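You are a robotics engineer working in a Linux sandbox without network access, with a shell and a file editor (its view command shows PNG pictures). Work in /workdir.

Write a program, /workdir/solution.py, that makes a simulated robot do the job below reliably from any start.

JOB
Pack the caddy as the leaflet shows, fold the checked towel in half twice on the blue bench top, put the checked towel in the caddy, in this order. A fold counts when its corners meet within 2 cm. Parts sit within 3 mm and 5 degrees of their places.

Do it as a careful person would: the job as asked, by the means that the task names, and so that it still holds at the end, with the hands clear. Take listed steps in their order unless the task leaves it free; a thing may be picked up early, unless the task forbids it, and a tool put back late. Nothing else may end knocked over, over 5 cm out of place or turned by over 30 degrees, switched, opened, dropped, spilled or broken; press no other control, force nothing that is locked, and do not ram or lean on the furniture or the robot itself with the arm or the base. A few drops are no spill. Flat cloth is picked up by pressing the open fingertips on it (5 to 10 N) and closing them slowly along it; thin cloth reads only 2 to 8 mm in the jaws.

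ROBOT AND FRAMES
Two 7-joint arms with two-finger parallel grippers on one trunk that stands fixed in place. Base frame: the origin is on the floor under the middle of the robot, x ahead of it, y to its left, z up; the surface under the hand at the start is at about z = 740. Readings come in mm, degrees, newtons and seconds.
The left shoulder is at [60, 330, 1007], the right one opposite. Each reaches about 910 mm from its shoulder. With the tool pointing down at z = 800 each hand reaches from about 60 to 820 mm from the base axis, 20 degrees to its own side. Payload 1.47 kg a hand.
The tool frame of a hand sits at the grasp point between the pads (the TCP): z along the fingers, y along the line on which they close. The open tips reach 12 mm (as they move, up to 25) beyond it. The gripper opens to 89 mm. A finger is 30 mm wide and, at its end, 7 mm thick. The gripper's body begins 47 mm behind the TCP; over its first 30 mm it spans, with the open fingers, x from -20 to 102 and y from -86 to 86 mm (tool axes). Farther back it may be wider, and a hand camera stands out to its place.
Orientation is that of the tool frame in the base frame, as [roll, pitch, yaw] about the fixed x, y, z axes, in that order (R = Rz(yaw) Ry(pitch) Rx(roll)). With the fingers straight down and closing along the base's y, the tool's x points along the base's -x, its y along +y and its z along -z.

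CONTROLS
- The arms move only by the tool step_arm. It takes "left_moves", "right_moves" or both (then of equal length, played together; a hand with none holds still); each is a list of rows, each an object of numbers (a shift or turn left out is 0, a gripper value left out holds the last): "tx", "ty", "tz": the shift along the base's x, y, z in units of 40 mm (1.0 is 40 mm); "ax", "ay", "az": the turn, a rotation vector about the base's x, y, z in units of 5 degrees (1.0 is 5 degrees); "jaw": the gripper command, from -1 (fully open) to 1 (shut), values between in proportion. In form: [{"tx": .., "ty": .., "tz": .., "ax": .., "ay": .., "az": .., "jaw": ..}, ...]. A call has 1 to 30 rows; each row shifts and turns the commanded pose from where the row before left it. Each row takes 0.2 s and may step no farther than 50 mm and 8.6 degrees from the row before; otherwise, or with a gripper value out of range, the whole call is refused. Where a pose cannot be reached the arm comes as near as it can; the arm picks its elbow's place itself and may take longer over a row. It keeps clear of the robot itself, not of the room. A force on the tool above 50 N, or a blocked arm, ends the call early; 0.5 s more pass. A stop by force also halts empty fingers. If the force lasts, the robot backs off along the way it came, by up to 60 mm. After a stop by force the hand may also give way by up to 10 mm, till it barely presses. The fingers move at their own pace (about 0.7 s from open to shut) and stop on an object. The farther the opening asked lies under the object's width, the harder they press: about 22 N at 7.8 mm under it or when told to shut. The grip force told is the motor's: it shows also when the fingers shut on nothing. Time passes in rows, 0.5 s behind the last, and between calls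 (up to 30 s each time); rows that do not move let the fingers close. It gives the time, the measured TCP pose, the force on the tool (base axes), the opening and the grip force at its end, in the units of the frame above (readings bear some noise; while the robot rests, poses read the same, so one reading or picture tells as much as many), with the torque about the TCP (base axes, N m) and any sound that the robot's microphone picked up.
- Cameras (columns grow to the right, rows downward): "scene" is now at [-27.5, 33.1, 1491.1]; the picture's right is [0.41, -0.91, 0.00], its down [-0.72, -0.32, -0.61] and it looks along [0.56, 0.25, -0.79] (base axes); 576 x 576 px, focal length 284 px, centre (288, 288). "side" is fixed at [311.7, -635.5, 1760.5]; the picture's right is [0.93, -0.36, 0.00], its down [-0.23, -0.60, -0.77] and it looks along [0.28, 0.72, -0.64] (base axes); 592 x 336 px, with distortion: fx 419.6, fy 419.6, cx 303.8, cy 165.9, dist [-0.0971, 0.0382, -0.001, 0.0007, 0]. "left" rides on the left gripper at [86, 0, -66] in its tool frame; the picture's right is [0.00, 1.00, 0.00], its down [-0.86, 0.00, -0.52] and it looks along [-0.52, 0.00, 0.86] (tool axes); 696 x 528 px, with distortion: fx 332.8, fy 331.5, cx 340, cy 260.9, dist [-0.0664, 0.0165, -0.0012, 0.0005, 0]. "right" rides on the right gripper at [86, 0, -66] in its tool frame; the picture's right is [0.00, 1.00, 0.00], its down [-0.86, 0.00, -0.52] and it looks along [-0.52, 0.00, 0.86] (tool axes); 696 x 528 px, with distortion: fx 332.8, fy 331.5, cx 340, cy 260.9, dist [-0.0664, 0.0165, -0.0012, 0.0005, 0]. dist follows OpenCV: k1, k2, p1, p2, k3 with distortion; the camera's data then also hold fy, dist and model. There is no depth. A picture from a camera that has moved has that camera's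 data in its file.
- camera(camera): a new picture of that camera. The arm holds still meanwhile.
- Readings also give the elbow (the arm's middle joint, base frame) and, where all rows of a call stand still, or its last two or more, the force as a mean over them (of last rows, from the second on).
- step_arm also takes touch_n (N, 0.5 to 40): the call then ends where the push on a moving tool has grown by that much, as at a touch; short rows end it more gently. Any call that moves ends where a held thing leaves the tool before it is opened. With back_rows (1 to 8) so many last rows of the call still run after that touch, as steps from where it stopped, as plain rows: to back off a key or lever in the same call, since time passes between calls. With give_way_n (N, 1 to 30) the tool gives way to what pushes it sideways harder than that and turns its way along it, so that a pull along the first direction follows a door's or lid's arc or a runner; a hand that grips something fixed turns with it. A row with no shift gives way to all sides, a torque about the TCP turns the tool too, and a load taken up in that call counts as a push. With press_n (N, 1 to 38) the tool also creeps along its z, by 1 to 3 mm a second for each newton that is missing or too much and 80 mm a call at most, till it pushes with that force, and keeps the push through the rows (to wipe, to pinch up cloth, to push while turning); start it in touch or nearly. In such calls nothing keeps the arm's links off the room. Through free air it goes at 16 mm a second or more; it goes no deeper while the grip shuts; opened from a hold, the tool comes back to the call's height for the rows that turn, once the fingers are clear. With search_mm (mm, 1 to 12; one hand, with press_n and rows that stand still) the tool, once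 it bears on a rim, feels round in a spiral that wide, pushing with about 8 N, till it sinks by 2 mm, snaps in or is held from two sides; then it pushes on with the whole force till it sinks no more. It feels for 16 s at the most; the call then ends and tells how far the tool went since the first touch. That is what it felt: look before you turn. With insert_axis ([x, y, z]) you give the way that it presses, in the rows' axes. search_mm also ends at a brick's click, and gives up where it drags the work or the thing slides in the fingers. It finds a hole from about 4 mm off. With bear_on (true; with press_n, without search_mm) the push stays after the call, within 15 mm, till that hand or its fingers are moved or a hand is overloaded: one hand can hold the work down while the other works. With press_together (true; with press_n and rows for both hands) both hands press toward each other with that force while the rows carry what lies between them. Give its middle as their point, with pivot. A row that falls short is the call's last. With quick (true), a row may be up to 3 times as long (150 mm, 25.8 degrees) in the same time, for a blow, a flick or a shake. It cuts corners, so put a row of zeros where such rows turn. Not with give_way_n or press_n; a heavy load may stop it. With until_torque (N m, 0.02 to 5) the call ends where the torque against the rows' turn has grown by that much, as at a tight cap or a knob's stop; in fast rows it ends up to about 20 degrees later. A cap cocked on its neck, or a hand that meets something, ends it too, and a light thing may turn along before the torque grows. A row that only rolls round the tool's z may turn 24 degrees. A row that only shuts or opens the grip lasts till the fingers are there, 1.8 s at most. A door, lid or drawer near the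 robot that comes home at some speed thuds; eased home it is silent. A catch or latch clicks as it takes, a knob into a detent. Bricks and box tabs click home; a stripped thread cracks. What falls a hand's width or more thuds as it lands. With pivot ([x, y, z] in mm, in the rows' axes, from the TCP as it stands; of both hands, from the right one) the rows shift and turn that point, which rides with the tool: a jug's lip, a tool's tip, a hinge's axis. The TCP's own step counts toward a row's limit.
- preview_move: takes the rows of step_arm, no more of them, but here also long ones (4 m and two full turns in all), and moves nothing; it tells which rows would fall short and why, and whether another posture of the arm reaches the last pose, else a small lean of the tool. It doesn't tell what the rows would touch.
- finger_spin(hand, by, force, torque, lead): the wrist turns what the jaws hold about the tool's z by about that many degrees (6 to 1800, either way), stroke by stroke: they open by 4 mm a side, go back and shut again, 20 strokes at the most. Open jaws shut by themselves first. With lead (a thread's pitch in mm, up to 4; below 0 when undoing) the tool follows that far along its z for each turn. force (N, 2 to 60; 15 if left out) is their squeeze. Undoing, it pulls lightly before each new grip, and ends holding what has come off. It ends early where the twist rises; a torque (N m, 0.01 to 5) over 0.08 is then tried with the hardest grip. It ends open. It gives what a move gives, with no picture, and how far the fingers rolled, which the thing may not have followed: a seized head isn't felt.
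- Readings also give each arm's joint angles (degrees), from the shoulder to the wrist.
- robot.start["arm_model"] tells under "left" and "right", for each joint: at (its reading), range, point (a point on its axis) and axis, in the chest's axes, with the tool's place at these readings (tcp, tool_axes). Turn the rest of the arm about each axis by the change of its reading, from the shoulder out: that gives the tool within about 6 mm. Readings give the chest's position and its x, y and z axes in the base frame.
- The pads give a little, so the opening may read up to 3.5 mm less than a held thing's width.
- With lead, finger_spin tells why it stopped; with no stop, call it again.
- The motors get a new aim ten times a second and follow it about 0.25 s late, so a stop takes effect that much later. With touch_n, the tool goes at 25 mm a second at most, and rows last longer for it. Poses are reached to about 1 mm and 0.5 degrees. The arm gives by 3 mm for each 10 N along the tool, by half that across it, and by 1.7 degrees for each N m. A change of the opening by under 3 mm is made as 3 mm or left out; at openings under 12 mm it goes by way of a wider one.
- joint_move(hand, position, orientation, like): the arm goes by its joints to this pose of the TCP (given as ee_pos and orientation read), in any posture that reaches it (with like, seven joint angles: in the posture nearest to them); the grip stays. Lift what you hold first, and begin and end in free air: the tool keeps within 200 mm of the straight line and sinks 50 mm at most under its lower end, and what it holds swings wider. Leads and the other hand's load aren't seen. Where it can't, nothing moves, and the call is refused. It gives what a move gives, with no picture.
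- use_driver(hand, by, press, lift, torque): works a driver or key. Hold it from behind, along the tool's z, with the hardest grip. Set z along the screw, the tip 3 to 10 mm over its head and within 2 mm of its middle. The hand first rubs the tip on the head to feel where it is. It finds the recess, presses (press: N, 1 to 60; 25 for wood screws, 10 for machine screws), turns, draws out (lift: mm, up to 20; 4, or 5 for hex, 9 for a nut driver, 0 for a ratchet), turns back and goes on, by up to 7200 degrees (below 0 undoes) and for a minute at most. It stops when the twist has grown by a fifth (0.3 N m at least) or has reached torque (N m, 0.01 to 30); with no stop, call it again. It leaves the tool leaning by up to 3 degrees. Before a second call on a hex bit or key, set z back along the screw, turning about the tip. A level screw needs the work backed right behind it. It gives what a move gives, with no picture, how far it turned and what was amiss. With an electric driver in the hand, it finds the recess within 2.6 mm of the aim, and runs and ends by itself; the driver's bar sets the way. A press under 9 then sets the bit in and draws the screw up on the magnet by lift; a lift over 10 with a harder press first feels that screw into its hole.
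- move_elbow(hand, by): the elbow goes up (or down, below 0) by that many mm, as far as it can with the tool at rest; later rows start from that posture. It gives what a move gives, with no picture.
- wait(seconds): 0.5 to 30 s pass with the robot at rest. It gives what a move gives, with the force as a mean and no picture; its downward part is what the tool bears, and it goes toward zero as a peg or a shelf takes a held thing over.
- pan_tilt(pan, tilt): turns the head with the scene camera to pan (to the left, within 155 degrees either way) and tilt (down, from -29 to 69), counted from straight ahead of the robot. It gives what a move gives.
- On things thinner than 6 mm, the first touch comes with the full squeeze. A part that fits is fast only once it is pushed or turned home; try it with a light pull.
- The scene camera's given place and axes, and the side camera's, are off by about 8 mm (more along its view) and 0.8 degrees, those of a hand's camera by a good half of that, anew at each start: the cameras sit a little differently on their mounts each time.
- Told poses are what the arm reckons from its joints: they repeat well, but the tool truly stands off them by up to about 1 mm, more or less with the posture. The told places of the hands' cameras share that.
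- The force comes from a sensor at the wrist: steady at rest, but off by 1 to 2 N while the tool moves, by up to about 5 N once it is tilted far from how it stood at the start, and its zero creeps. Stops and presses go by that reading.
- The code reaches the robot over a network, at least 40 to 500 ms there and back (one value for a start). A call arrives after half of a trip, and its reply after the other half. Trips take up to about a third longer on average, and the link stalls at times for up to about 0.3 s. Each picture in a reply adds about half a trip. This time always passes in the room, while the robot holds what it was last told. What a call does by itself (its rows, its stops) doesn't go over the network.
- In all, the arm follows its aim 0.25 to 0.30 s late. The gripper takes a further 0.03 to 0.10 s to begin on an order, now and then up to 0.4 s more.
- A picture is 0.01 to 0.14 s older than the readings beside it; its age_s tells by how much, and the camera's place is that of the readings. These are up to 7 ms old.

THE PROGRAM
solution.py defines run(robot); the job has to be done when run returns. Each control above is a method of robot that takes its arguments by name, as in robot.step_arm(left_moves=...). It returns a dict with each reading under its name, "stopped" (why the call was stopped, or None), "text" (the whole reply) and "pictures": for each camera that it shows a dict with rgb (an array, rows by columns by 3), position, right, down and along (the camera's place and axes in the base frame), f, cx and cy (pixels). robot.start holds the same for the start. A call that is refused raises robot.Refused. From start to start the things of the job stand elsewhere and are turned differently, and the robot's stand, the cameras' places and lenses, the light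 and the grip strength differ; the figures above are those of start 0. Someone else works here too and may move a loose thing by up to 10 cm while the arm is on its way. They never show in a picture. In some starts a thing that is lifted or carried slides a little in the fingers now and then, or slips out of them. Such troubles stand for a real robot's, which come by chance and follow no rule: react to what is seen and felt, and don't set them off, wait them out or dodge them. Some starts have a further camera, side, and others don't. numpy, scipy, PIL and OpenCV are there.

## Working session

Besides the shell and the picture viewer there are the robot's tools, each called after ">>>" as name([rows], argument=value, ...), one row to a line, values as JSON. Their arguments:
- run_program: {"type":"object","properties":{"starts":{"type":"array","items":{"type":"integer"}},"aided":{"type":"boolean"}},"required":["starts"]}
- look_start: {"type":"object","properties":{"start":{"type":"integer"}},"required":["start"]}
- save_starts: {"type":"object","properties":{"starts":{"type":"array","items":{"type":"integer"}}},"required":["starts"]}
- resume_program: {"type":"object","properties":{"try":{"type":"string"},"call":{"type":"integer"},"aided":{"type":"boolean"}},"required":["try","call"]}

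Start 0 reads:
t: 0.0
left_ee_pos: [420.3, 472.0, 1086.1]
left_orientation: [-180.0, 0.0, 180.0]
left_contact_force: [0.0, 0.0, 0.0]
left_wrist_torque: [0.0, 0.0, 0.0]
left_grip_width: 88.8
left_gripper_force: 0.1
left_joint angles: [-73.2, -25.0, 40.8, 114.7, 16.1, 84.9, 143.3]
left_elbow: [67.9, 235.9, 1289.0]
right_ee_pos: [344.7, -402.4, 1165.2]
right_orientation: [180.0, 0.1, 180.0]
right_contact_force: [0.0, 0.0, 0.0]
right_wrist_torque: [0.0, 0.0, 0.0]
right_grip_width: 88.8
right_gripper_force: 0.0
right_joint angles: [66.3, -53.8, -37.1, 110.0, -32.1, 113.6, -152.1]
right_elbow: [3.9, -535.8, 1214.0]
chest position: [-0.1, -0.3, 1006.8]
chest axes: [[1.0, 0.0, 0.0], [0.0, 1.0, 0.0], [0.0, 0.0, 1.0]]
head pan, tilt: [23.9, 52.1]
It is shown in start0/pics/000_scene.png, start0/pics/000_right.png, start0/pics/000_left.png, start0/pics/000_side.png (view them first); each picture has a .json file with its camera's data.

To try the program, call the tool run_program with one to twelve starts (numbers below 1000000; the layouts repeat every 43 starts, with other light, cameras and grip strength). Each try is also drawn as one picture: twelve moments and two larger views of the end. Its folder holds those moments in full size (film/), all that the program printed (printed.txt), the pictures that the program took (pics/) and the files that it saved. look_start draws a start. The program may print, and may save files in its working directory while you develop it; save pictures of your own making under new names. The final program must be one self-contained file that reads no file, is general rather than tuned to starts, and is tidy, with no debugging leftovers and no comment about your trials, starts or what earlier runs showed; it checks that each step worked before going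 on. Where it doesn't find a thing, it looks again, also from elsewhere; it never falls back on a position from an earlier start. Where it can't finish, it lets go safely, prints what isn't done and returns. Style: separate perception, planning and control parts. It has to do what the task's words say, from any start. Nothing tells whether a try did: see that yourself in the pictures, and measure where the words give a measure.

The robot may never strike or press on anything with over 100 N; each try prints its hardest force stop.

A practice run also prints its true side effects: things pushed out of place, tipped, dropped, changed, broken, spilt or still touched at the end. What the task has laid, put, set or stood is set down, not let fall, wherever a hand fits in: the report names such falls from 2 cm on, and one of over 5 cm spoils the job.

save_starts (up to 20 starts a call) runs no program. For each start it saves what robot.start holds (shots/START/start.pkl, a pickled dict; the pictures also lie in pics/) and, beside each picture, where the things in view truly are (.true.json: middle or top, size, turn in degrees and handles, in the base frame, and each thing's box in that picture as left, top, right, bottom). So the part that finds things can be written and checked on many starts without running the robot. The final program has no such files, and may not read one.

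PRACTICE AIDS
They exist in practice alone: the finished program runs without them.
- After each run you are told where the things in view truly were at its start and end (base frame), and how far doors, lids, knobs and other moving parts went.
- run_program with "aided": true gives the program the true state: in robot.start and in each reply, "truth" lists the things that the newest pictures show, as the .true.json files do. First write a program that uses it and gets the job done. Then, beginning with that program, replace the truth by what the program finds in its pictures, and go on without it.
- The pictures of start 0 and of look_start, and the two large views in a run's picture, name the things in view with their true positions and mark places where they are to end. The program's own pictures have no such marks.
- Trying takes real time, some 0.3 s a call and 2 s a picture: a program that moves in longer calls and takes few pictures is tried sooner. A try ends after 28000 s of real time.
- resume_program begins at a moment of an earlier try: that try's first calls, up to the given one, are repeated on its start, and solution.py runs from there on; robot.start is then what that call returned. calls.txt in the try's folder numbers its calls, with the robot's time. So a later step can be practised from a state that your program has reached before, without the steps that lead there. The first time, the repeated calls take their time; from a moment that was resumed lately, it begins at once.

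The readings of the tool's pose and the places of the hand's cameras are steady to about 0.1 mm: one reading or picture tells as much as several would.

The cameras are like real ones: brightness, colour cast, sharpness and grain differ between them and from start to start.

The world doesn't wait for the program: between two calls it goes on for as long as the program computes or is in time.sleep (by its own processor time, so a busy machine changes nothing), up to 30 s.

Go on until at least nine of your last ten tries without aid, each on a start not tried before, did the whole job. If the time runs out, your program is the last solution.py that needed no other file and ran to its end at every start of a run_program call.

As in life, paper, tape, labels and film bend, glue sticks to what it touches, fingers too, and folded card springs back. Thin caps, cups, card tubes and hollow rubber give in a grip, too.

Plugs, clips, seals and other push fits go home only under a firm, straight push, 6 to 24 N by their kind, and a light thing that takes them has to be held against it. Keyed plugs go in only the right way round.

```bash
cd /workdir; ls -laR . | head -50; nproc; free -g; python3 -V; python3 -c "import cv2, numpy, scipy; print(cv2.__version__, numpy.__version__, scipy.__version__)"
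```

```text
.:
total 16
drwxr-xr-x  4 agent agent 4096 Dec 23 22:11 .
drwxr-xr-x 22 root  root  4096 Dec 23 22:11 ..
drwxr-xr-x  2 agent agent 4096 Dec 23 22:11 pics
drwxr-xr-x  3 agent agent 4096 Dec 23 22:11 start0

./pics:
total 8
drwxr-xr-x 2 agent agent 4096 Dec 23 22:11 .
drwxr-xr-x 4 agent agent 4096 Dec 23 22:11 ..

./start0:
total 12
drwxr-xr-x 3 agent agent 4096 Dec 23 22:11 .
drwxr-xr-x 4 agent agent 4096 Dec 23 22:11 ..
drwxr-xr-x 2 agent agent 4096 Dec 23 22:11 pics

./start0/pics:
total 1660
drwxr-xr-x 2 agent agent   4096 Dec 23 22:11 .
drwxr-xr-x 3 agent agent   4096 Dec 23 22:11 ..
-rw-r--r-- 1 agent agent    270 Jan  1  1970 000_left.json
-rw-r--r-- 1 agent agent 430272 Jan  1  1970 000_left.png
-rw-r--r-- 1 agent agent    270 Jan  1  1970 000_right.json
-rw-r--r-- 1 agent agent 504561 Jan  1  1970 000_right.png
-rw-r--r-- 1 agent agent    192 Jan  1  1970 000_scene.json
-rw-r--r-- 1 agent agent 437420 Jan  1  1970 000_scene.png
-rw-r--r-- 1 agent agent    273 Jan  1  1970 000_side.json
-rw-r--r-- 1 agent agent 293923 Jan  1  1970 000_side.png
2
               total        used        free      shared  buff/cache   available
Mem:               3           0           3           0           0           3
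Swap:              0           0           0
Python 3.13.15
4.12.0 2.3.5 1.16.1
```

View /workdir/start0/pics/000_scene.png

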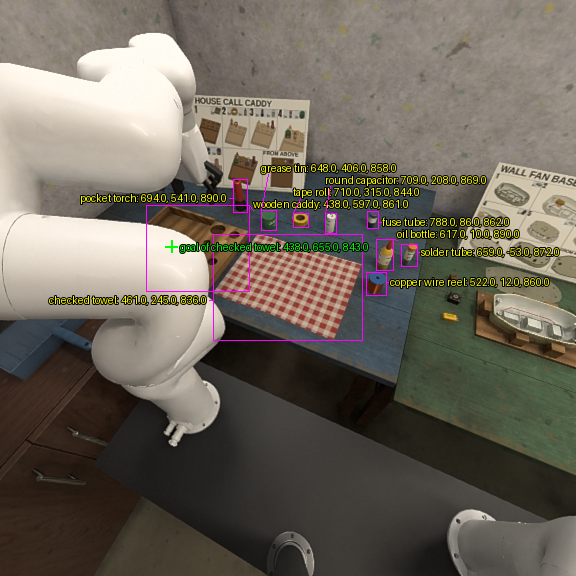

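View /workdir/start0/pics/000_right.png

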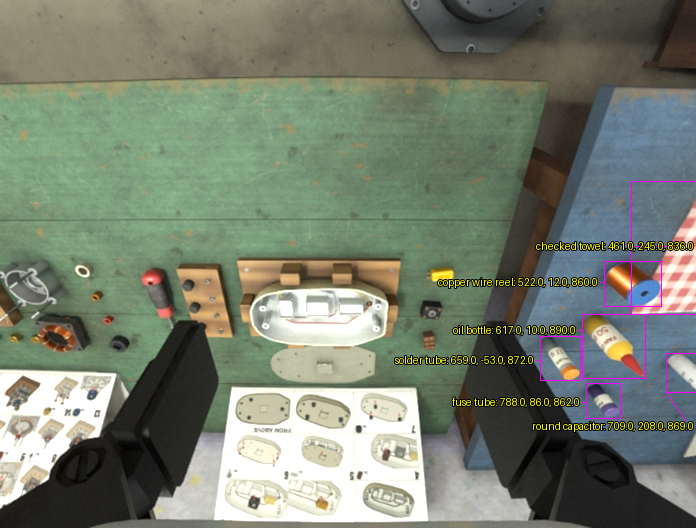

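View /workdir/start0/pics/000_left.png

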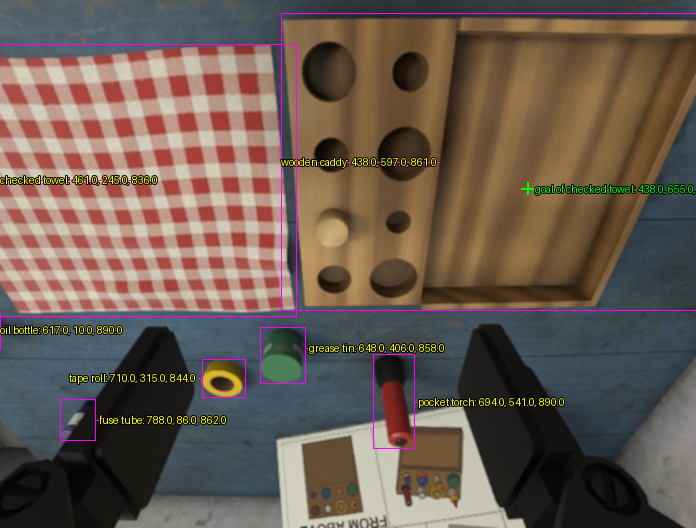

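View /workdir/start0/pics/000_side.png

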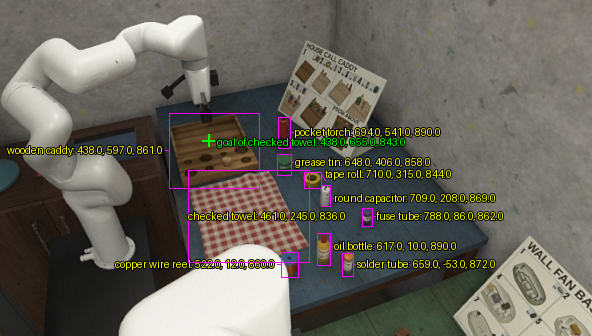

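>>> save_starts(starts=[0,1,2,3,4,5,6,7,8,9,10,11,12,13,14,15,16,17,18,19])

```text
shots/0: start.pkl, pics/000_scene.true.json, pics/000_right.true.json, pics/000_left.true.json, pics/000_side.true.json
shots/1: start.pkl, pics/000_scene.true.json, pics/000_right.true.json, pics/000_left.true.json, pics/000_side.true.json
shots/2: start.pkl, pics/000_scene.true.json, pics/000_right.true.json, pics/000_left.true.json, pics/000_side.true.json
shots/3: start.pkl, pics/000_scene.true.json, pics/000_right.true.json, pics/000_left.true.json, pics/000_side.true.json
shots/4: start.pkl, pics/000_scene.true.json, pics/000_right.true.json, pics/000_left.true.json, pics/000_side.true.json
shots/5: start.pkl, pics/000_scene.true.json, pics/000_right.true.json, pics/000_left.true.json, pics/000_side.true.json
shots/6: start.pkl, pics/000_scene.true.json, pics/000_right.true.json, pics/000_left.true.json, pics/000_side.true.json
shots/7: start.pkl, pics/000_scene.true.json, pics/000_right.true.json, pics/000_left.true.json, pics/000_side.true.json
shots/8: start.pkl, pics/000_scene.true.json, pics/000_right.true.json, pics/000_left.true.json, pics/000_side.true.json
shots/9: start.pkl, pics/000_scene.true.json, pics/000_right.true.json, pics/000_left.true.json, pics/000_side.true.json
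shots/10: start.pkl, pics/000_scene.true.json, pics/000_right.true.json, pics/000_left.true.json, pics/000_side.true.json
shots/11: start.pkl, pics/000_scene.true.json, pics/000_right.true.json, pics/000_left.true.json, pics/000_side.true.json
shots/12: start.pkl, pics/000_scene.true.json, pics/000_right.true.json, pics/000_left.true.json, pics/000_side.true.json
shots/13: start.pkl, pics/000_scene.true.json, pics/000_right.true.json, pics/000_left.true.json, pics/000_side.true.json
shots/14: start.pkl, pics/000_scene.true.json, pics/000_right.true.json, pics/000_left.true.json, pics/000_side.true.json
shots/15: start.pkl, pics/000_scene.true.json, pics/000_right.true.json, pics/000_left.true.json, pics/000_side.true.json
shots/16: start.pkl, pics/000_scene.true.json, pics/000_right.true.json, pics/000_left.true.json, pics/000_side.true.json
shots/17: start.pkl, pics/000_scene.true.json, pics/000_right.true.json, pics/000_left.true.json, pics/000_side.true.json
shots/18: start.pkl, pics/000_scene.true.json, pics/000_right.true.json, pics/000_left.true.json, pics/000_side.true.json
shots/19: start.pkl, pics/000_scene.true.json, pics/000_right.true.json, pics/000_left.true.json, pics/000_side.true.json
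```

```bash
cd /workdir; cat start0/pics/*.json; pip list 2>/dev/null
```

```text
{"position": [334.1, 472.1, 1152.0], "right": [0.0007, 1.0, 0.0005], "down": [0.8562, -0.0009, 0.5166], "along": [0.5166, -0.0, -0.8562], "f": 332.8, "cx": 340.0, "cy": 260.9, "fy": 331.5, "dist": [-0.0664, 0.0165, -0.0012, 0.0005, 0], "model": "radial", "age_s": 0.101}{"position": [258.0, -402.1, 1230.2], "right": [-0.0002, 1.0, 0.0005], "down": [0.8548, 0.0, 0.5188], "along": [0.5188, 0.0006, -0.8548], "f": 332.8, "cx": 340.0, "cy": 260.9, "fy": 331.5, "dist": [-0.0664, 0.0165, -0.0012, 0.0005, 0], "model": "radial", "age_s": 0.119}{"position": [-27.5, 33.1, 1491.1], "right": [0.4058, -0.914, 0.0], "down": [-0.7208, -0.32, -0.6148], "along": [0.5619, 0.2495, -0.7887], "f": 284.3, "cx": 288.0, "cy": 288.0, "age_s": 0.091}{"position": [311.7, -635.5, 1760.5], "right": [0.9312, -0.3645, 0.0], "down": [-0.233, -0.5954, -0.7689], "along": [0.2803, 0.716, -0.6394], "f": 419.6, "cx": 303.8, "cy": 165.9, "fy": 419.6, "dist": [-0.0971, 0.0382, -0.001, 0.0007, 0], "model": "radial", "age_s": 0.115}
```

>>> save_starts(starts=[20,21,22,23,24,25,26,27,28,29,30,31,32,33,34,35,36,37,38,39])

```text
shots/20: start.pkl, pics/000_scene.true.json, pics/000_right.true.json, pics/000_left.true.json, pics/000_side.true.json
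shots/21: start.pkl, pics/000_scene.true.json, pics/000_right.true.json, pics/000_left.true.json, pics/000_side.true.json
shots/22: start.pkl, pics/000_scene.true.json, pics/000_right.true.json, pics/000_left.true.json, pics/000_side.true.json
shots/23: start.pkl, pics/000_scene.true.json, pics/000_right.true.json, pics/000_left.true.json, pics/000_side.true.json
shots/24: start.pkl, pics/000_scene.true.json, pics/000_right.true.json, pics/000_left.true.json, pics/000_side.true.json
shots/25: start.pkl, pics/000_scene.true.json, pics/000_right.true.json, pics/000_left.true.json, pics/000_side.true.json
shots/26: start.pkl, pics/000_scene.true.json, pics/000_right.true.json, pics/000_left.true.json, pics/000_side.true.json
shots/27: start.pkl, pics/000_scene.true.json, pics/000_right.true.json, pics/000_left.true.json, pics/000_side.true.json
shots/28: start.pkl, pics/000_scene.true.json, pics/000_right.true.json, pics/000_left.true.json, pics/000_side.true.json
shots/29: start.pkl, pics/000_scene.true.json, pics/000_right.true.json, pics/000_left.true.json, pics/000_side.true.json
shots/30: start.pkl, pics/000_scene.true.json, pics/000_right.true.json, pics/000_left.true.json, pics/000_side.true.json
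shots/31: start.pkl, pics/000_scene.true.json, pics/000_right.true.json, pics/000_left.true.json, pics/000_side.true.json
shots/32: start.pkl, pics/000_scene.true.json, pics/000_right.true.json, pics/000_left.true.json, pics/000_side.true.json
shots/33: start.pkl, pics/000_scene.true.json, pics/000_right.true.json, pics/000_left.true.json, pics/000_side.true.json
shots/34: start.pkl, pics/000_scene.true.json, pics/000_right.true.json, pics/000_left.true.json, pics/000_side.true.json
shots/35: start.pkl, pics/000_scene.true.json, pics/000_right.true.json, pics/000_left.true.json, pics/000_side.true.json
shots/36: start.pkl, pics/000_scene.true.json, pics/000_right.true.json, pics/000_left.true.json, pics/000_side.true.json
shots/37: start.pkl, pics/000_scene.true.json, pics/000_right.true.json, pics/000_left.true.json, pics/000_side.true.json
shots/38: start.pkl, pics/000_scene.true.json, pics/000_right.true.json, pics/000_left.true.json, pics/000_side.true.json
shots/39: start.pkl, pics/000_scene.true.json, pics/000_right.true.json, pics/000_left.true.json, pics/000_side.true.json
```

```bash
cd /workdir; ls -R shots/0; cat shots/0/pics/000_scene.true.json; echo; python3 -c "
import pickle
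d=pickle.load(open('shots/0/start.pkl','rb'))
for k,v in d.items():
    if k=='pictures':
        for kk,vv in v.items(): print(kk,{a:(b if a!='rgb' else b.shape) for a,b in vv.items()})
    else: print(k,repr(v))
"
```

```text
shots/0:
pics
start.pkl

shots/0/pics:
000_left.json
000_left.png
000_left.true.json
000_right.json
000_right.png
000_right.true.json
000_scene.json
000_scene.png
000_scene.true.json
000_side.json
000_side.png
000_side.true.json
{"time_s": 0.0, "things": [{"name": "wooden caddy", "centre": [438.0, 597.0, 861.0], "size": [256.0, 316.0, 52.0], "yaw": -180.0, "tilt": 0, "foot_top_z": [835.0, 887.0], "box": [146, 205, 249, 291]}, {"name": "oil bottle", "centre": [617.0, 10.0, 890.0], "size": [34.0, 34.0, 110.0], "yaw": -10.0, "tilt": 0, "foot_top_z": [835.0, 945.0], "box": [376, 239, 393, 270]}, {"name": "tape roll", "centre": [710.0, 315.0, 844.0], "size": [54.0, 54.0, 19.0], "yaw": -61.0, "tilt": 0, "foot_top_z": [835.0, 854.0], "box": [293, 213, 308, 227]}, {"name": "round capacitor", "centre": [709.0, 208.0, 869.0], "size": [28.0, 28.0, 69.0], "yaw": -133.0, "tilt": 0, "foot_top_z": [835.0, 904.0], "box": [325, 213, 336, 233]}, {"name": "pocket torch", "centre": [694.0, 541.0, 890.0], "size": [40.0, 40.0, 110.0], "yaw": -88.0, "tilt": 0, "foot_top_z": [835.0, 945.0], "box": [233, 179, 247, 212]}, {"name": "grease tin", "centre": [648.0, 406.0, 858.0], "size": [48.0, 48.0, 47.0], "yaw": 0.0, "tilt": 0, "foot_top_z": [835.0, 882.0], "box": [261, 210, 276, 230]}, {"name": "solder tube", "centre": [659.0, -53.0, 872.0], "size": [23.0, 23.0, 75.0], "yaw": 126.0, "tilt": 0, "foot_top_z": [835.0, 910.0], "box": [401, 244, 417, 266]}, {"name": "copper wire reel", "centre": [522.0, 12.0, 860.0], "size": [44.0, 44.0, 50.0], "yaw": -94.0, "tilt": 0, "foot_top_z":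 [835.0, 885.0], "box": [366, 272, 386, 295]}, {"name": "fuse tube", "centre": [788.0, 86.0, 862.0], "size": [27.0, 27.0, 54.0], "yaw": 18.0, "tilt": 0, "foot_top_z": [835.0, 889.0], "box": [367, 211, 378, 228]}, {"name": "checked towel", "centre": [461.0, 245.0, 836.0], "corners": [[324.0, 423.0, 836.0], [321.0, 66.0, 836.0], [600.0, 68.0, 836.0], [594.0, 422.0, 836.0]], "top_z": 846.0, "own_corners": [[321.0, 66.0, 836.0], [600.0, 68.0, 836.0], [594.0, 422.0, 836.0], [324.0, 423.0, 836.0]], "lies_open": 0.99, "box": [213, 234, 362, 340]}, {"name": "blue bench top", "top": [685.0, 445.0, 835.0], "size": [1080.0, 810.0], "yaw": -90.0}, {"name": "caddy", "top": [438.0, 655.0, 843.0], "size": [238.0, 182.0], "yaw": -180.0}]}
stopped None
text 't: 0.0\nleft_ee_pos: [420.3, 472.0, 1086.1]\nleft_orientation: [-180.0, 0.0, 180.0]\nleft_contact_force: [0.0, 0.0, 0.0]\nleft_wrist_torque: [0.0, 0.0, 0.0]\nleft_grip_width: 88.8\nleft_gripper_force: 0.1\nleft_joint angles: [-73.2, -25.0, 40.8, 114.7, 16.1, 84.9, 143.3]\nleft_elbow: [67.9, 235.9, 1289.0]\nright_ee_pos: [344.7, -402.4, 1165.2]\nright_orientation: [180.0, 0.1, 180.0]\nright_contact_force: [0.0, 0.0, 0.0]\nright_wrist_torque: [0.0, 0.0, 0.0]\nright_grip_width: 88.8\nright_gripper_force: 0.0\nright_joint angles: [66.3, -53.8, -37.1, 110.0, -32.1, 113.6, -152.1]\nright_elbow: [3.9, -535.8, 1214.0]\nchest position: [-0.1, -0.3, 1006.8]\nchest axes: [[1.0, 0.0, 0.0], [0.0, 1.0, 0.0], [0.0, 0.0, 1.0]]\nhead pan, tilt: [23.9, 52.1]'
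t 0.0
left_ee_pos [420.3, 472.0, 1086.1]
left_orientation [-180.0, 0.0, 180.0]
left_contact_force [0.0, 0.0, 0.0]
left_wrist_torque [0.0, 0.0, 0.0]
left_grip_width 88.8
left_gripper_force 0.1
left_joint angles [-73.2, -25.0, 40.8, 114.7, 16.1, 84.9, 143.3]
left_elbow [67.9, 235.9, 1289.0]
right_ee_pos [344.7, -402.4, 1165.2]
right_orientation [180.0, 0.1, 180.0]
right_contact_force [0.0, 0.0, 0.0]
right_wrist_torque [0.0, 0.0, 0.0]
right_grip_width 88.8
right_gripper_force 0.0
right_joint angles [66.3, -53.8, -37.1, 110.0, -32.1, 113.6, -152.1]
right_elbow [3.9, -535.8, 1214.0]
chest position [-0.1, -0.3, 1006.8]
chest axes [[1.0, 0.0, 0.0], [0.0, 1.0, 0.0], [0.0, 0.0, 1.0]]
head pan, tilt [23.9, 52.1]
scene {'position': array([ -27.5,   33.1, 1491.1]), 'right': array([ 0.4058, -0.914 ,  0.    ]), 'down': array([-0.7208, -0.32  , -0.6148]), 'along': array([ 0.5619,  0.2495, -0.7887]), 'f': 284.3, 'cx': 288.0, 'cy': 288.0, 'age_s': 0.091, 'rgb': (576, 576, 3)}
right {'position': array([ 258. , -402.1, 1230.2]), 'right': array([-2.e-04,  1.e+00,  5.e-04]), 'down': array([0.8548, 0.    , 0.5188]), 'along': array([ 5.188e-01,  6.000e-04, -8.548e-01]), 'f': 332.8, 'cx': 340.0, 'cy': 260.9, 'fy': 331.5, 'dist': array([-0.0664,  0.0165, -0.0012,  0.0005,  0.    ]), 'model': 'radial', 'age_s': 0.119, 'rgb': (528, 696, 3)}
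left {'position': array([ 334.1,  472.1, 1152. ]), 'right': array([7.e-04, 1.e+00, 5.e-04]), 'down': array([ 0.8562, -0.0009,  0.5166]), 'along': array([ 0.5166, -0.    , -0.8562]), 'f': 332.8, 'cx': 340.0, 'cy': 260.9, 'fy': 331.5, 'dist': array([-0.0664,  0.0165, -0.0012,  0.0005,  0.    ]), 'model': 'radial', 'age_s': 0.101, 'rgb': (528, 696, 3)}
side {'position': array([ 311.7, -635.5, 1760.5]), 'right': array([ 0.9312, -0.3645,  0.    ]), 'down': array([-0.233 , -0.5954, -0.7689]), 'along': array([ 0.2803,  0.716 , -0.6394]), 'f': 419.6, 'cx': 303.8, 'cy': 165.9, 'fy': 419.6, 'dist': array([-0.0971,  0.0382, -0.001 ,  0.0007,  0.    ]), 'model': 'radial', 'age_s': 0.115, 'rgb': (336, 592, 3)}
arm_model {'left': {'at': [-73.24, -24.97, 40.84, 114.74, 16.06, 84.87, 143.34], 'range': [[-175.0, 175.0], [-116.0, 118.0], [-175.0, 175.0], [-3.0, 181.0], [-175.0, 175.0], [-95.0, 178.0], [-175.0, 175.0]], 'point': [[60.0, 330.0, 0.0], [60.0, 330.0, 0.0], [24.3, 211.6, 265.6], [67.6, 236.2, 282.4], [359.5, 426.4, 325.9], [359.5, 426.4, 325.9], [420.5, 471.8, 228.9]], 'axis': [[0.0, 0.0, -1.0], [-0.9575, 0.2884, 0.0], [0.1217, 0.4042, -0.9065], [-0.5534, 0.7859, 0.276], [-0.7993, -0.5942, 0.0894], [-0.5966, 0.8025, 0.0005], [0.0003, -0.0004, 1.0]], 'slides': [False, False, False, False, False, False, False], 'tcp': [420.4, 471.9, 79.1], 'tool_axes': [[-1.0, 0.0006, 0.0003], [0.0006, 1.0, 0.0004], [-0.0003, 0.0004, -1.0]]}, 'right': {'at': [66.26, -53.75, -37.14, 109.99, -32.15, 113.58, -152.06], 'range': [[-175.0, 175.0], [-116.0, 118.0], [-175.0, 175.0], [-3.0, 181.0], [-175.0, 175.0], [-95.0, 178.0], [-175.0, 175.0]], 'point': [[60.0, -330.0, 0.0], [60.0, -330.0, 0.0], [-35.1, -546.3, 173.2], [3.9, -536.4, 207.0], [276.9, -438.2, 404.8], [276.9, -438.2, 404.8], [344.2, -402.4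, 308.0]], 'axis': [[0.0, 0.0, 1.0], [-0.9154, 0.4026, 0.0], [-0.3247, -0.7382, 0.5913], [-0.5859, 0.6477, 0.487], [0.8087, 0.4293, 0.4021], [-0.4688, 0.8833, -0.0003], [0.0021, 0.0008, -1.0]], 'slides': [False, False, False, False, False, False, False], 'tcp': [344.5, -402.3, 158.2], 'tool_axes': [[-1.0, -0.0003, -0.0021], [-0.0003, 1.0, 0.0008], [0.0021, 0.0008, -1.0]]}}
```

>>> save_starts(starts=[40,41,42,43,44,45,46,47,48,49,50,51,52,53,54,55,56,57,58,59])

```text
shots/40: start.pkl, pics/000_scene.true.json, pics/000_right.true.json, pics/000_left.true.json, pics/000_side.true.json
shots/41: start.pkl, pics/000_scene.true.json, pics/000_right.true.json, pics/000_left.true.json, pics/000_side.true.json
shots/42: start.pkl, pics/000_scene.true.json, pics/000_right.true.json, pics/000_left.true.json, pics/000_side.true.json
shots/43: start.pkl, pics/000_scene.true.json, pics/000_right.true.json, pics/000_left.true.json, pics/000_side.true.json
shots/44: start.pkl, pics/000_scene.true.json, pics/000_right.true.json, pics/000_left.true.json, pics/000_side.true.json
shots/45: start.pkl, pics/000_scene.true.json, pics/000_right.true.json, pics/000_left.true.json, pics/000_side.true.json
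shots/46: start.pkl, pics/000_scene.true.json, pics/000_right.true.json, pics/000_left.true.json, pics/000_side.true.json
shots/47: start.pkl, pics/000_scene.true.json, pics/000_right.true.json, pics/000_left.true.json, pics/000_side.true.json
shots/48: start.pkl, pics/000_scene.true.json, pics/000_right.true.json, pics/000_left.true.json, pics/000_side.true.json
shots/49: start.pkl, pics/000_scene.true.json, pics/000_right.true.json, pics/000_left.true.json, pics/000_side.true.json
shots/50: start.pkl, pics/000_scene.true.json, pics/000_right.true.json, pics/000_left.true.json, pics/000_side.true.json
shots/51: start.pkl, pics/000_scene.true.json, pics/000_right.true.json, pics/000_left.true.json, pics/000_side.true.json
shots/52: start.pkl, pics/000_scene.true.json, pics/000_right.true.json, pics/000_left.true.json, pics/000_side.true.json
shots/53: start.pkl, pics/000_scene.true.json, pics/000_right.true.json, pics/000_left.true.json, pics/000_side.true.json
shots/54: start.pkl, pics/000_scene.true.json, pics/000_right.true.json, pics/000_left.true.json, pics/000_side.true.json
shots/55: start.pkl, pics/000_scene.true.json, pics/000_right.true.json, pics/000_left.true.json, pics/000_side.true.json
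shots/56: start.pkl, pics/000_scene.true.json, pics/000_right.true.json, pics/000_left.true.json, pics/000_side.true.json
shots/57: start.pkl, pics/000_scene.true.json, pics/000_right.true.json, pics/000_left.true.json, pics/000_side.true.json
shots/58: start.pkl, pics/000_scene.true.json, pics/000_right.true.json, pics/000_left.true.json, pics/000_side.true.json
shots/59: start.pkl, pics/000_scene.true.json, pics/000_right.true.json, pics/000_left.true.json, pics/000_side.true.json
```

```bash
cd /workdir; mkdir -p dev view; cat > dev/common.py <<'E'
import pickle, json, glob, numpy as np, cv2
def start(s): return pickle.load(open(f'/workdir/shots/{s}/start.pkl','rb'))
def truth(s):
    T={}
    for f in glob.glob(f'/workdir/shots/{s}/pics/*.true.json'):
        for t in json.load(open(f))['things']: T.setdefault(t['name'],t)
    return T
def save(name,rgb): cv2.imwrite(f'/workdir/view/{name}.png',np.ascontiguousarray(rgb[...,::-1]) if rgb.ndim==3 else rgb)
def grid(ims,n):
    h=max(i.shape[0] for i in ims); w=max(i.shape[1] for i in ims)
    r=(len(ims)+n-1)//n
    o=np.zeros((r*h,n*w,3),np.uint8)
    for k,i in enumerate(ims):
        if i.ndim==2: i=np.dstack([i]*3)
        o[k//n*h:k//n*h+i.shape[0],k%n*w:k%n*w+i.shape[1]]=i
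    return o
E
cd dev; python3 -c "
from common import *
for s in range(40):
    T=truth(s); d=start(s)
    c=T.get('wooden caddy'); t=T.get('checked towel'); b=T.get('blue bench top')
    print(s,'caddy',c and (c['centre'],c['size'],c['yaw']),'towel',t and t['centre'],'bench',b and (b['top'],b['size'],b['yaw']), list(d['pictures']), len(T))
"
```

```text
0 caddy ([438.0, 597.0, 861.0], [256.0, 316.0, 52.0], -180.0) towel [461.0, 245.0, 836.0] bench ([685.0, 445.0, 835.0], [1080.0, 810.0], -90.0) ['scene', 'right', 'left', 'side'] 12
1 caddy ([390.0, 712.0, 861.0], [256.0, 316.0, 52.0], -152.0) towel [349.0, 271.0, 836.0] bench ([585.0, 445.0, 835.0], [1080.0, 810.0], -90.0) ['scene', 'right', 'left', 'side'] 13
2 caddy ([444.0, 643.0, 861.0], [256.0, 316.0, 52.0], -17.0) towel [385.0, 205.0, 836.0] bench ([635.0, 395.0, 835.0], [1080.0, 810.0], -90.0) ['scene', 'right', 'left', 'side'] 12
3 caddy ([382.0, 620.0, 861.0], [256.0, 316.0, 52.0], 80.0) towel [361.0, 145.0, 836.0] bench ([585.0, 345.0, 835.0], [1080.0, 810.0], -90.0) ['scene', 'right', 'left', 'side'] 16
4 caddy ([476.0, 703.0, 861.0], [256.0, 316.0, 52.0], -179.0) towel [404.0, 313.0, 836.0] bench ([635.0, 495.0, 835.0], [1080.0, 810.0], -90.0) ['scene', 'right', 'left', 'side'] 12
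5 caddy ([405.0, 749.0, 861.0], [256.0, 316.0, 52.0], 14.0) towel [329.0, 306.0, 836.0] bench ([585.0, 495.0, 835.0], [1080.0, 810.0], -90.0) ['scene', 'right', 'left', 'side'] 12
6 caddy ([363.0, 689.0, 861.0], [256.0, 316.0, 52.0], 19.0) towel [361.0, 245.0, 836.0] bench ([585.0, 445.0, 835.0], [1080.0, 810.0], -90.0) ['scene', 'right', 'left', 'side'] 12
7 caddy ([384.0, 682.0, 861.0], [256.0, 316.0, 52.0], 72.0) towel [364.0, 260.0, 836.0] bench ([585.0, 445.0, 835.0], [1080.0, 810.0], -90.0) ['scene', 'right', 'left', 'side'] 12
8 caddy ([517.0, 629.0, 861.0], [256.0, 316.0, 52.0], -90.0) towel [446.0, 152.0, 836.0] bench ([685.0, 395.0, 835.0], [1080.0, 810.0], -90.0) ['scene', 'right', 'left', 'side'] 16
9 caddy ([385.0, 573.0, 861.0], [256.0, 316.0, 52.0], -76.0) towel [345.0, 118.0, 836.0] bench ([585.0, 345.0, 835.0], [1080.0, 810.0], -90.0) ['scene', 'right', 'left', 'side'] 12
10 caddy ([483.0, 602.0, 861.0], [256.0, 316.0, 52.0], 179.0) towel [402.0, 189.0, 836.0] bench ([635.0, 395.0, 835.0], [1080.0, 810.0], -90.0) ['scene', 'right', 'left', 'side'] 12
11 caddy ([392.0, 657.0, 861.0], [256.0, 316.0, 52.0], -154.0) towel [323.0, 149.0, 836.0] bench ([585.0, 395.0, 835.0], [1080.0, 810.0], -90.0) ['scene', 'right', 'left', 'side'] 15
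12 caddy ([389.0, 554.0, 861.0], [256.0, 316.0, 52.0], 81.0) towel [361.0, 195.0, 836.0] bench ([585.0, 395.0, 835.0], [1080.0, 810.0], -90.0) ['scene', 'right', 'left', 'side'] 12
13 caddy ([397.0, 570.0, 861.0], [256.0, 316.0, 52.0], -17.0) towel [345.0, 137.0, 836.0] bench ([585.0, 345.0, 835.0], [1080.0, 810.0], -90.0) ['scene', 'right', 'left', 'side'] 14
14 caddy ([439.0, 640.0, 861.0], [256.0, 316.0, 52.0], -108.0) towel [400.0, 236.0, 836.0] bench ([635.0, 395.0, 835.0], [1080.0, 810.0], -90.0) ['scene', 'right', 'left', 'side'] 13
15 caddy ([379.0, 586.0, 861.0], [256.0, 316.0, 52.0], -138.0) towel [337.0, 157.0, 836.0] bench ([585.0, 345.0, 835.0], [1080.0, 810.0], -90.0) ['scene', 'right', 'left', 'side'] 13
16 caddy ([383.0, 689.0, 861.0], [256.0, 316.0, 52.0], -109.0) towel [354.0, 218.0, 836.0] bench ([585.0, 445.0, 835.0], [1080.0, 810.0], -90.0) ['scene', 'right', 'left', 'side'] 12
17 caddy ([370.0, 560.0, 861.0], [256.0, 316.0, 52.0], 16.0) towel [332.0, 116.0, 836.0] bench ([585.0, 345.0, 835.0], [1080.0, 810.0], -90.0) ['scene', 'right', 'left', 'side'] 13
18 caddy ([343.0, 681.0, 861.0], [256.0, 316.0, 52.0], 8.0) towel [336.0, 270.0, 836.0] bench ([585.0, 495.0, 835.0], [1080.0, 810.0], -90.0) ['scene', 'right', 'left', 'side'] 12
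19 caddy ([492.0, 613.0, 861.0], [256.0, 316.0, 52.0], -112.0) towel [432.0, 210.0, 836.0] bench ([685.0, 395.0, 835.0], [1080.0, 810.0], -90.0) ['scene', 'right', 'left', 'side'] 12
20 caddy ([445.0, 662.0, 861.0], [256.0, 316.0, 52.0], 101.0) towel [397.0, 225.0, 836.0] bench ([635.0, 395.0, 835.0], [1080.0, 810.0], -90.0) ['scene', 'right', 'left', 'side'] 12
21 caddy ([435.0, 689.0, 861.0], [256.0, 316.0, 52.0], -105.0) towel [411.0, 195.0, 836.0] bench ([635.0, 395.0, 835.0], [1080.0, 810.0], -90.0) ['scene', 'right', 'left', 'side'] 13
22 caddy ([430.0, 691.0, 861.0], [256.0, 316.0, 52.0], -21.0) towel [385.0, 173.0, 836.0] bench ([635.0, 395.0, 835.0], [1080.0, 810.0], -90.0) ['scene', 'right', 'left', 'side'] 16
23 caddy ([376.0, 649.0, 861.0], [256.0, 316.0, 52.0], -94.0) towel [359.0, 264.0, 836.0] bench ([585.0, 445.0, 835.0], [1080.0, 810.0], -90.0) ['scene', 'right', 'left', 'side'] 12
24 caddy ([387.0, 586.0, 861.0], [256.0, 316.0, 52.0], -106.0) towel [361.0, 145.0, 836.0] bench ([585.0, 345.0, 835.0], [1080.0, 810.0], -90.0) ['scene', 'right', 'left', 'side'] 13
25 caddy ([339.0, 761.0, 861.0], [256.0, 316.0, 52.0], -7.0) towel [347.0, 250.0, 836.0] bench ([585.0, 495.0, 835.0], [1080.0, 810.0], -90.0) ['scene', 'right', 'left', 'side'] 16
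26 caddy ([456.0, 590.0, 861.0], [256.0, 316.0, 52.0], -98.0) towel [411.0, 195.0, 836.0] bench ([635.0, 395.0, 835.0], [1080.0, 810.0], -90.0) ['scene', 'right', 'left', 'side'] 13
27 caddy ([424.0, 685.0, 861.0], [256.0, 316.0, 52.0], -11.0) towel [390.0, 164.0, 836.0] bench ([635.0, 395.0, 835.0], [1080.0, 810.0], -90.0) ['scene', 'right', 'left', 'side'] 13
28 caddy ([450.0, 768.0, 861.0], [256.0, 316.0, 52.0], 16.0) towel [384.0, 288.0, 836.0] bench ([635.0, 495.0, 835.0], [1080.0, 810.0], -90.0) ['scene', 'right', 'left', 'side'] 13
29 caddy ([432.0, 685.0, 861.0], [256.0, 316.0, 52.0], 80.0) towel [391.0, 200.0, 836.0] bench ([635.0, 395.0, 835.0], [1080.0, 810.0], -90.0) ['scene', 'right', 'left', 'side'] 16
30 caddy ([424.0, 663.0, 861.0], [256.0, 316.0, 52.0], 2.0) towel [338.0, 266.0, 836.0] bench ([585.0, 495.0, 835.0], [1080.0, 810.0], -90.0) ['scene', 'right', 'left', 'side'] 14
31 caddy ([477.0, 626.0, 861.0], [256.0, 316.0, 52.0], -169.0) towel [403.0, 225.0, 836.0] bench ([635.0, 395.0, 835.0], [1080.0, 810.0], -90.0) ['scene', 'right', 'left', 'side'] 12
32 caddy ([380.0, 702.0, 861.0], [256.0, 316.0, 52.0], -22.0) towel [342.0, 250.0, 836.0] bench ([585.0, 445.0, 835.0], [1080.0, 810.0], -90.0) ['scene', 'right', 'left', 'side'] 14
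33 caddy ([496.0, 670.0, 861.0], [256.0, 316.0, 52.0], 76.0) towel [454.0, 149.0, 836.0] bench ([685.0, 395.0, 835.0], [1080.0, 810.0], -90.0) ['scene', 'right', 'left', 'side'] 13
34 caddy ([418.0, 619.0, 861.0], [256.0, 316.0, 52.0], -90.0) towel [352.0, 174.0, 836.0] bench ([585.0, 395.0, 835.0], [1080.0, 810.0], -90.0) ['scene', 'right', 'left', 'side'] 12
35 caddy ([393.0, 738.0, 861.0], [256.0, 316.0, 52.0], 98.0) towel [327.0, 222.0, 836.0] bench ([585.0, 445.0, 835.0], [1080.0, 810.0], -90.0) ['scene', 'right', 'left', 'side'] 14
36 caddy ([394.0, 704.0, 861.0], [256.0, 316.0, 52.0], -104.0) towel [369.0, 166.0, 836.0] bench ([585.0, 395.0, 835.0], [1080.0, 810.0], -90.0) ['scene', 'right', 'left', 'side'] 16
37 caddy ([405.0, 585.0, 861.0], [256.0, 316.0, 52.0], -174.0) towel [361.0, 195.0, 836.0] bench ([585.0, 395.0, 835.0], [1080.0, 810.0], -90.0) ['scene', 'right', 'left', 'side'] 13
38 caddy ([381.0, 634.0, 861.0], [256.0, 316.0, 52.0], -131.0) towel [329.0, 211.0, 836.0] bench ([585.0, 445.0, 835.0], [1080.0, 810.0], -90.0) ['scene', 'right', 'left', 'side'] 14
39 caddy ([355.0, 568.0, 861.0], [256.0, 316.0, 52.0], -10.0) towel [338.0, 132.0, 836.0] bench ([585.0, 345.0, 835.0], [1080.0, 810.0], -90.0) ['scene', 'right', 'left', 'side'] 13
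```

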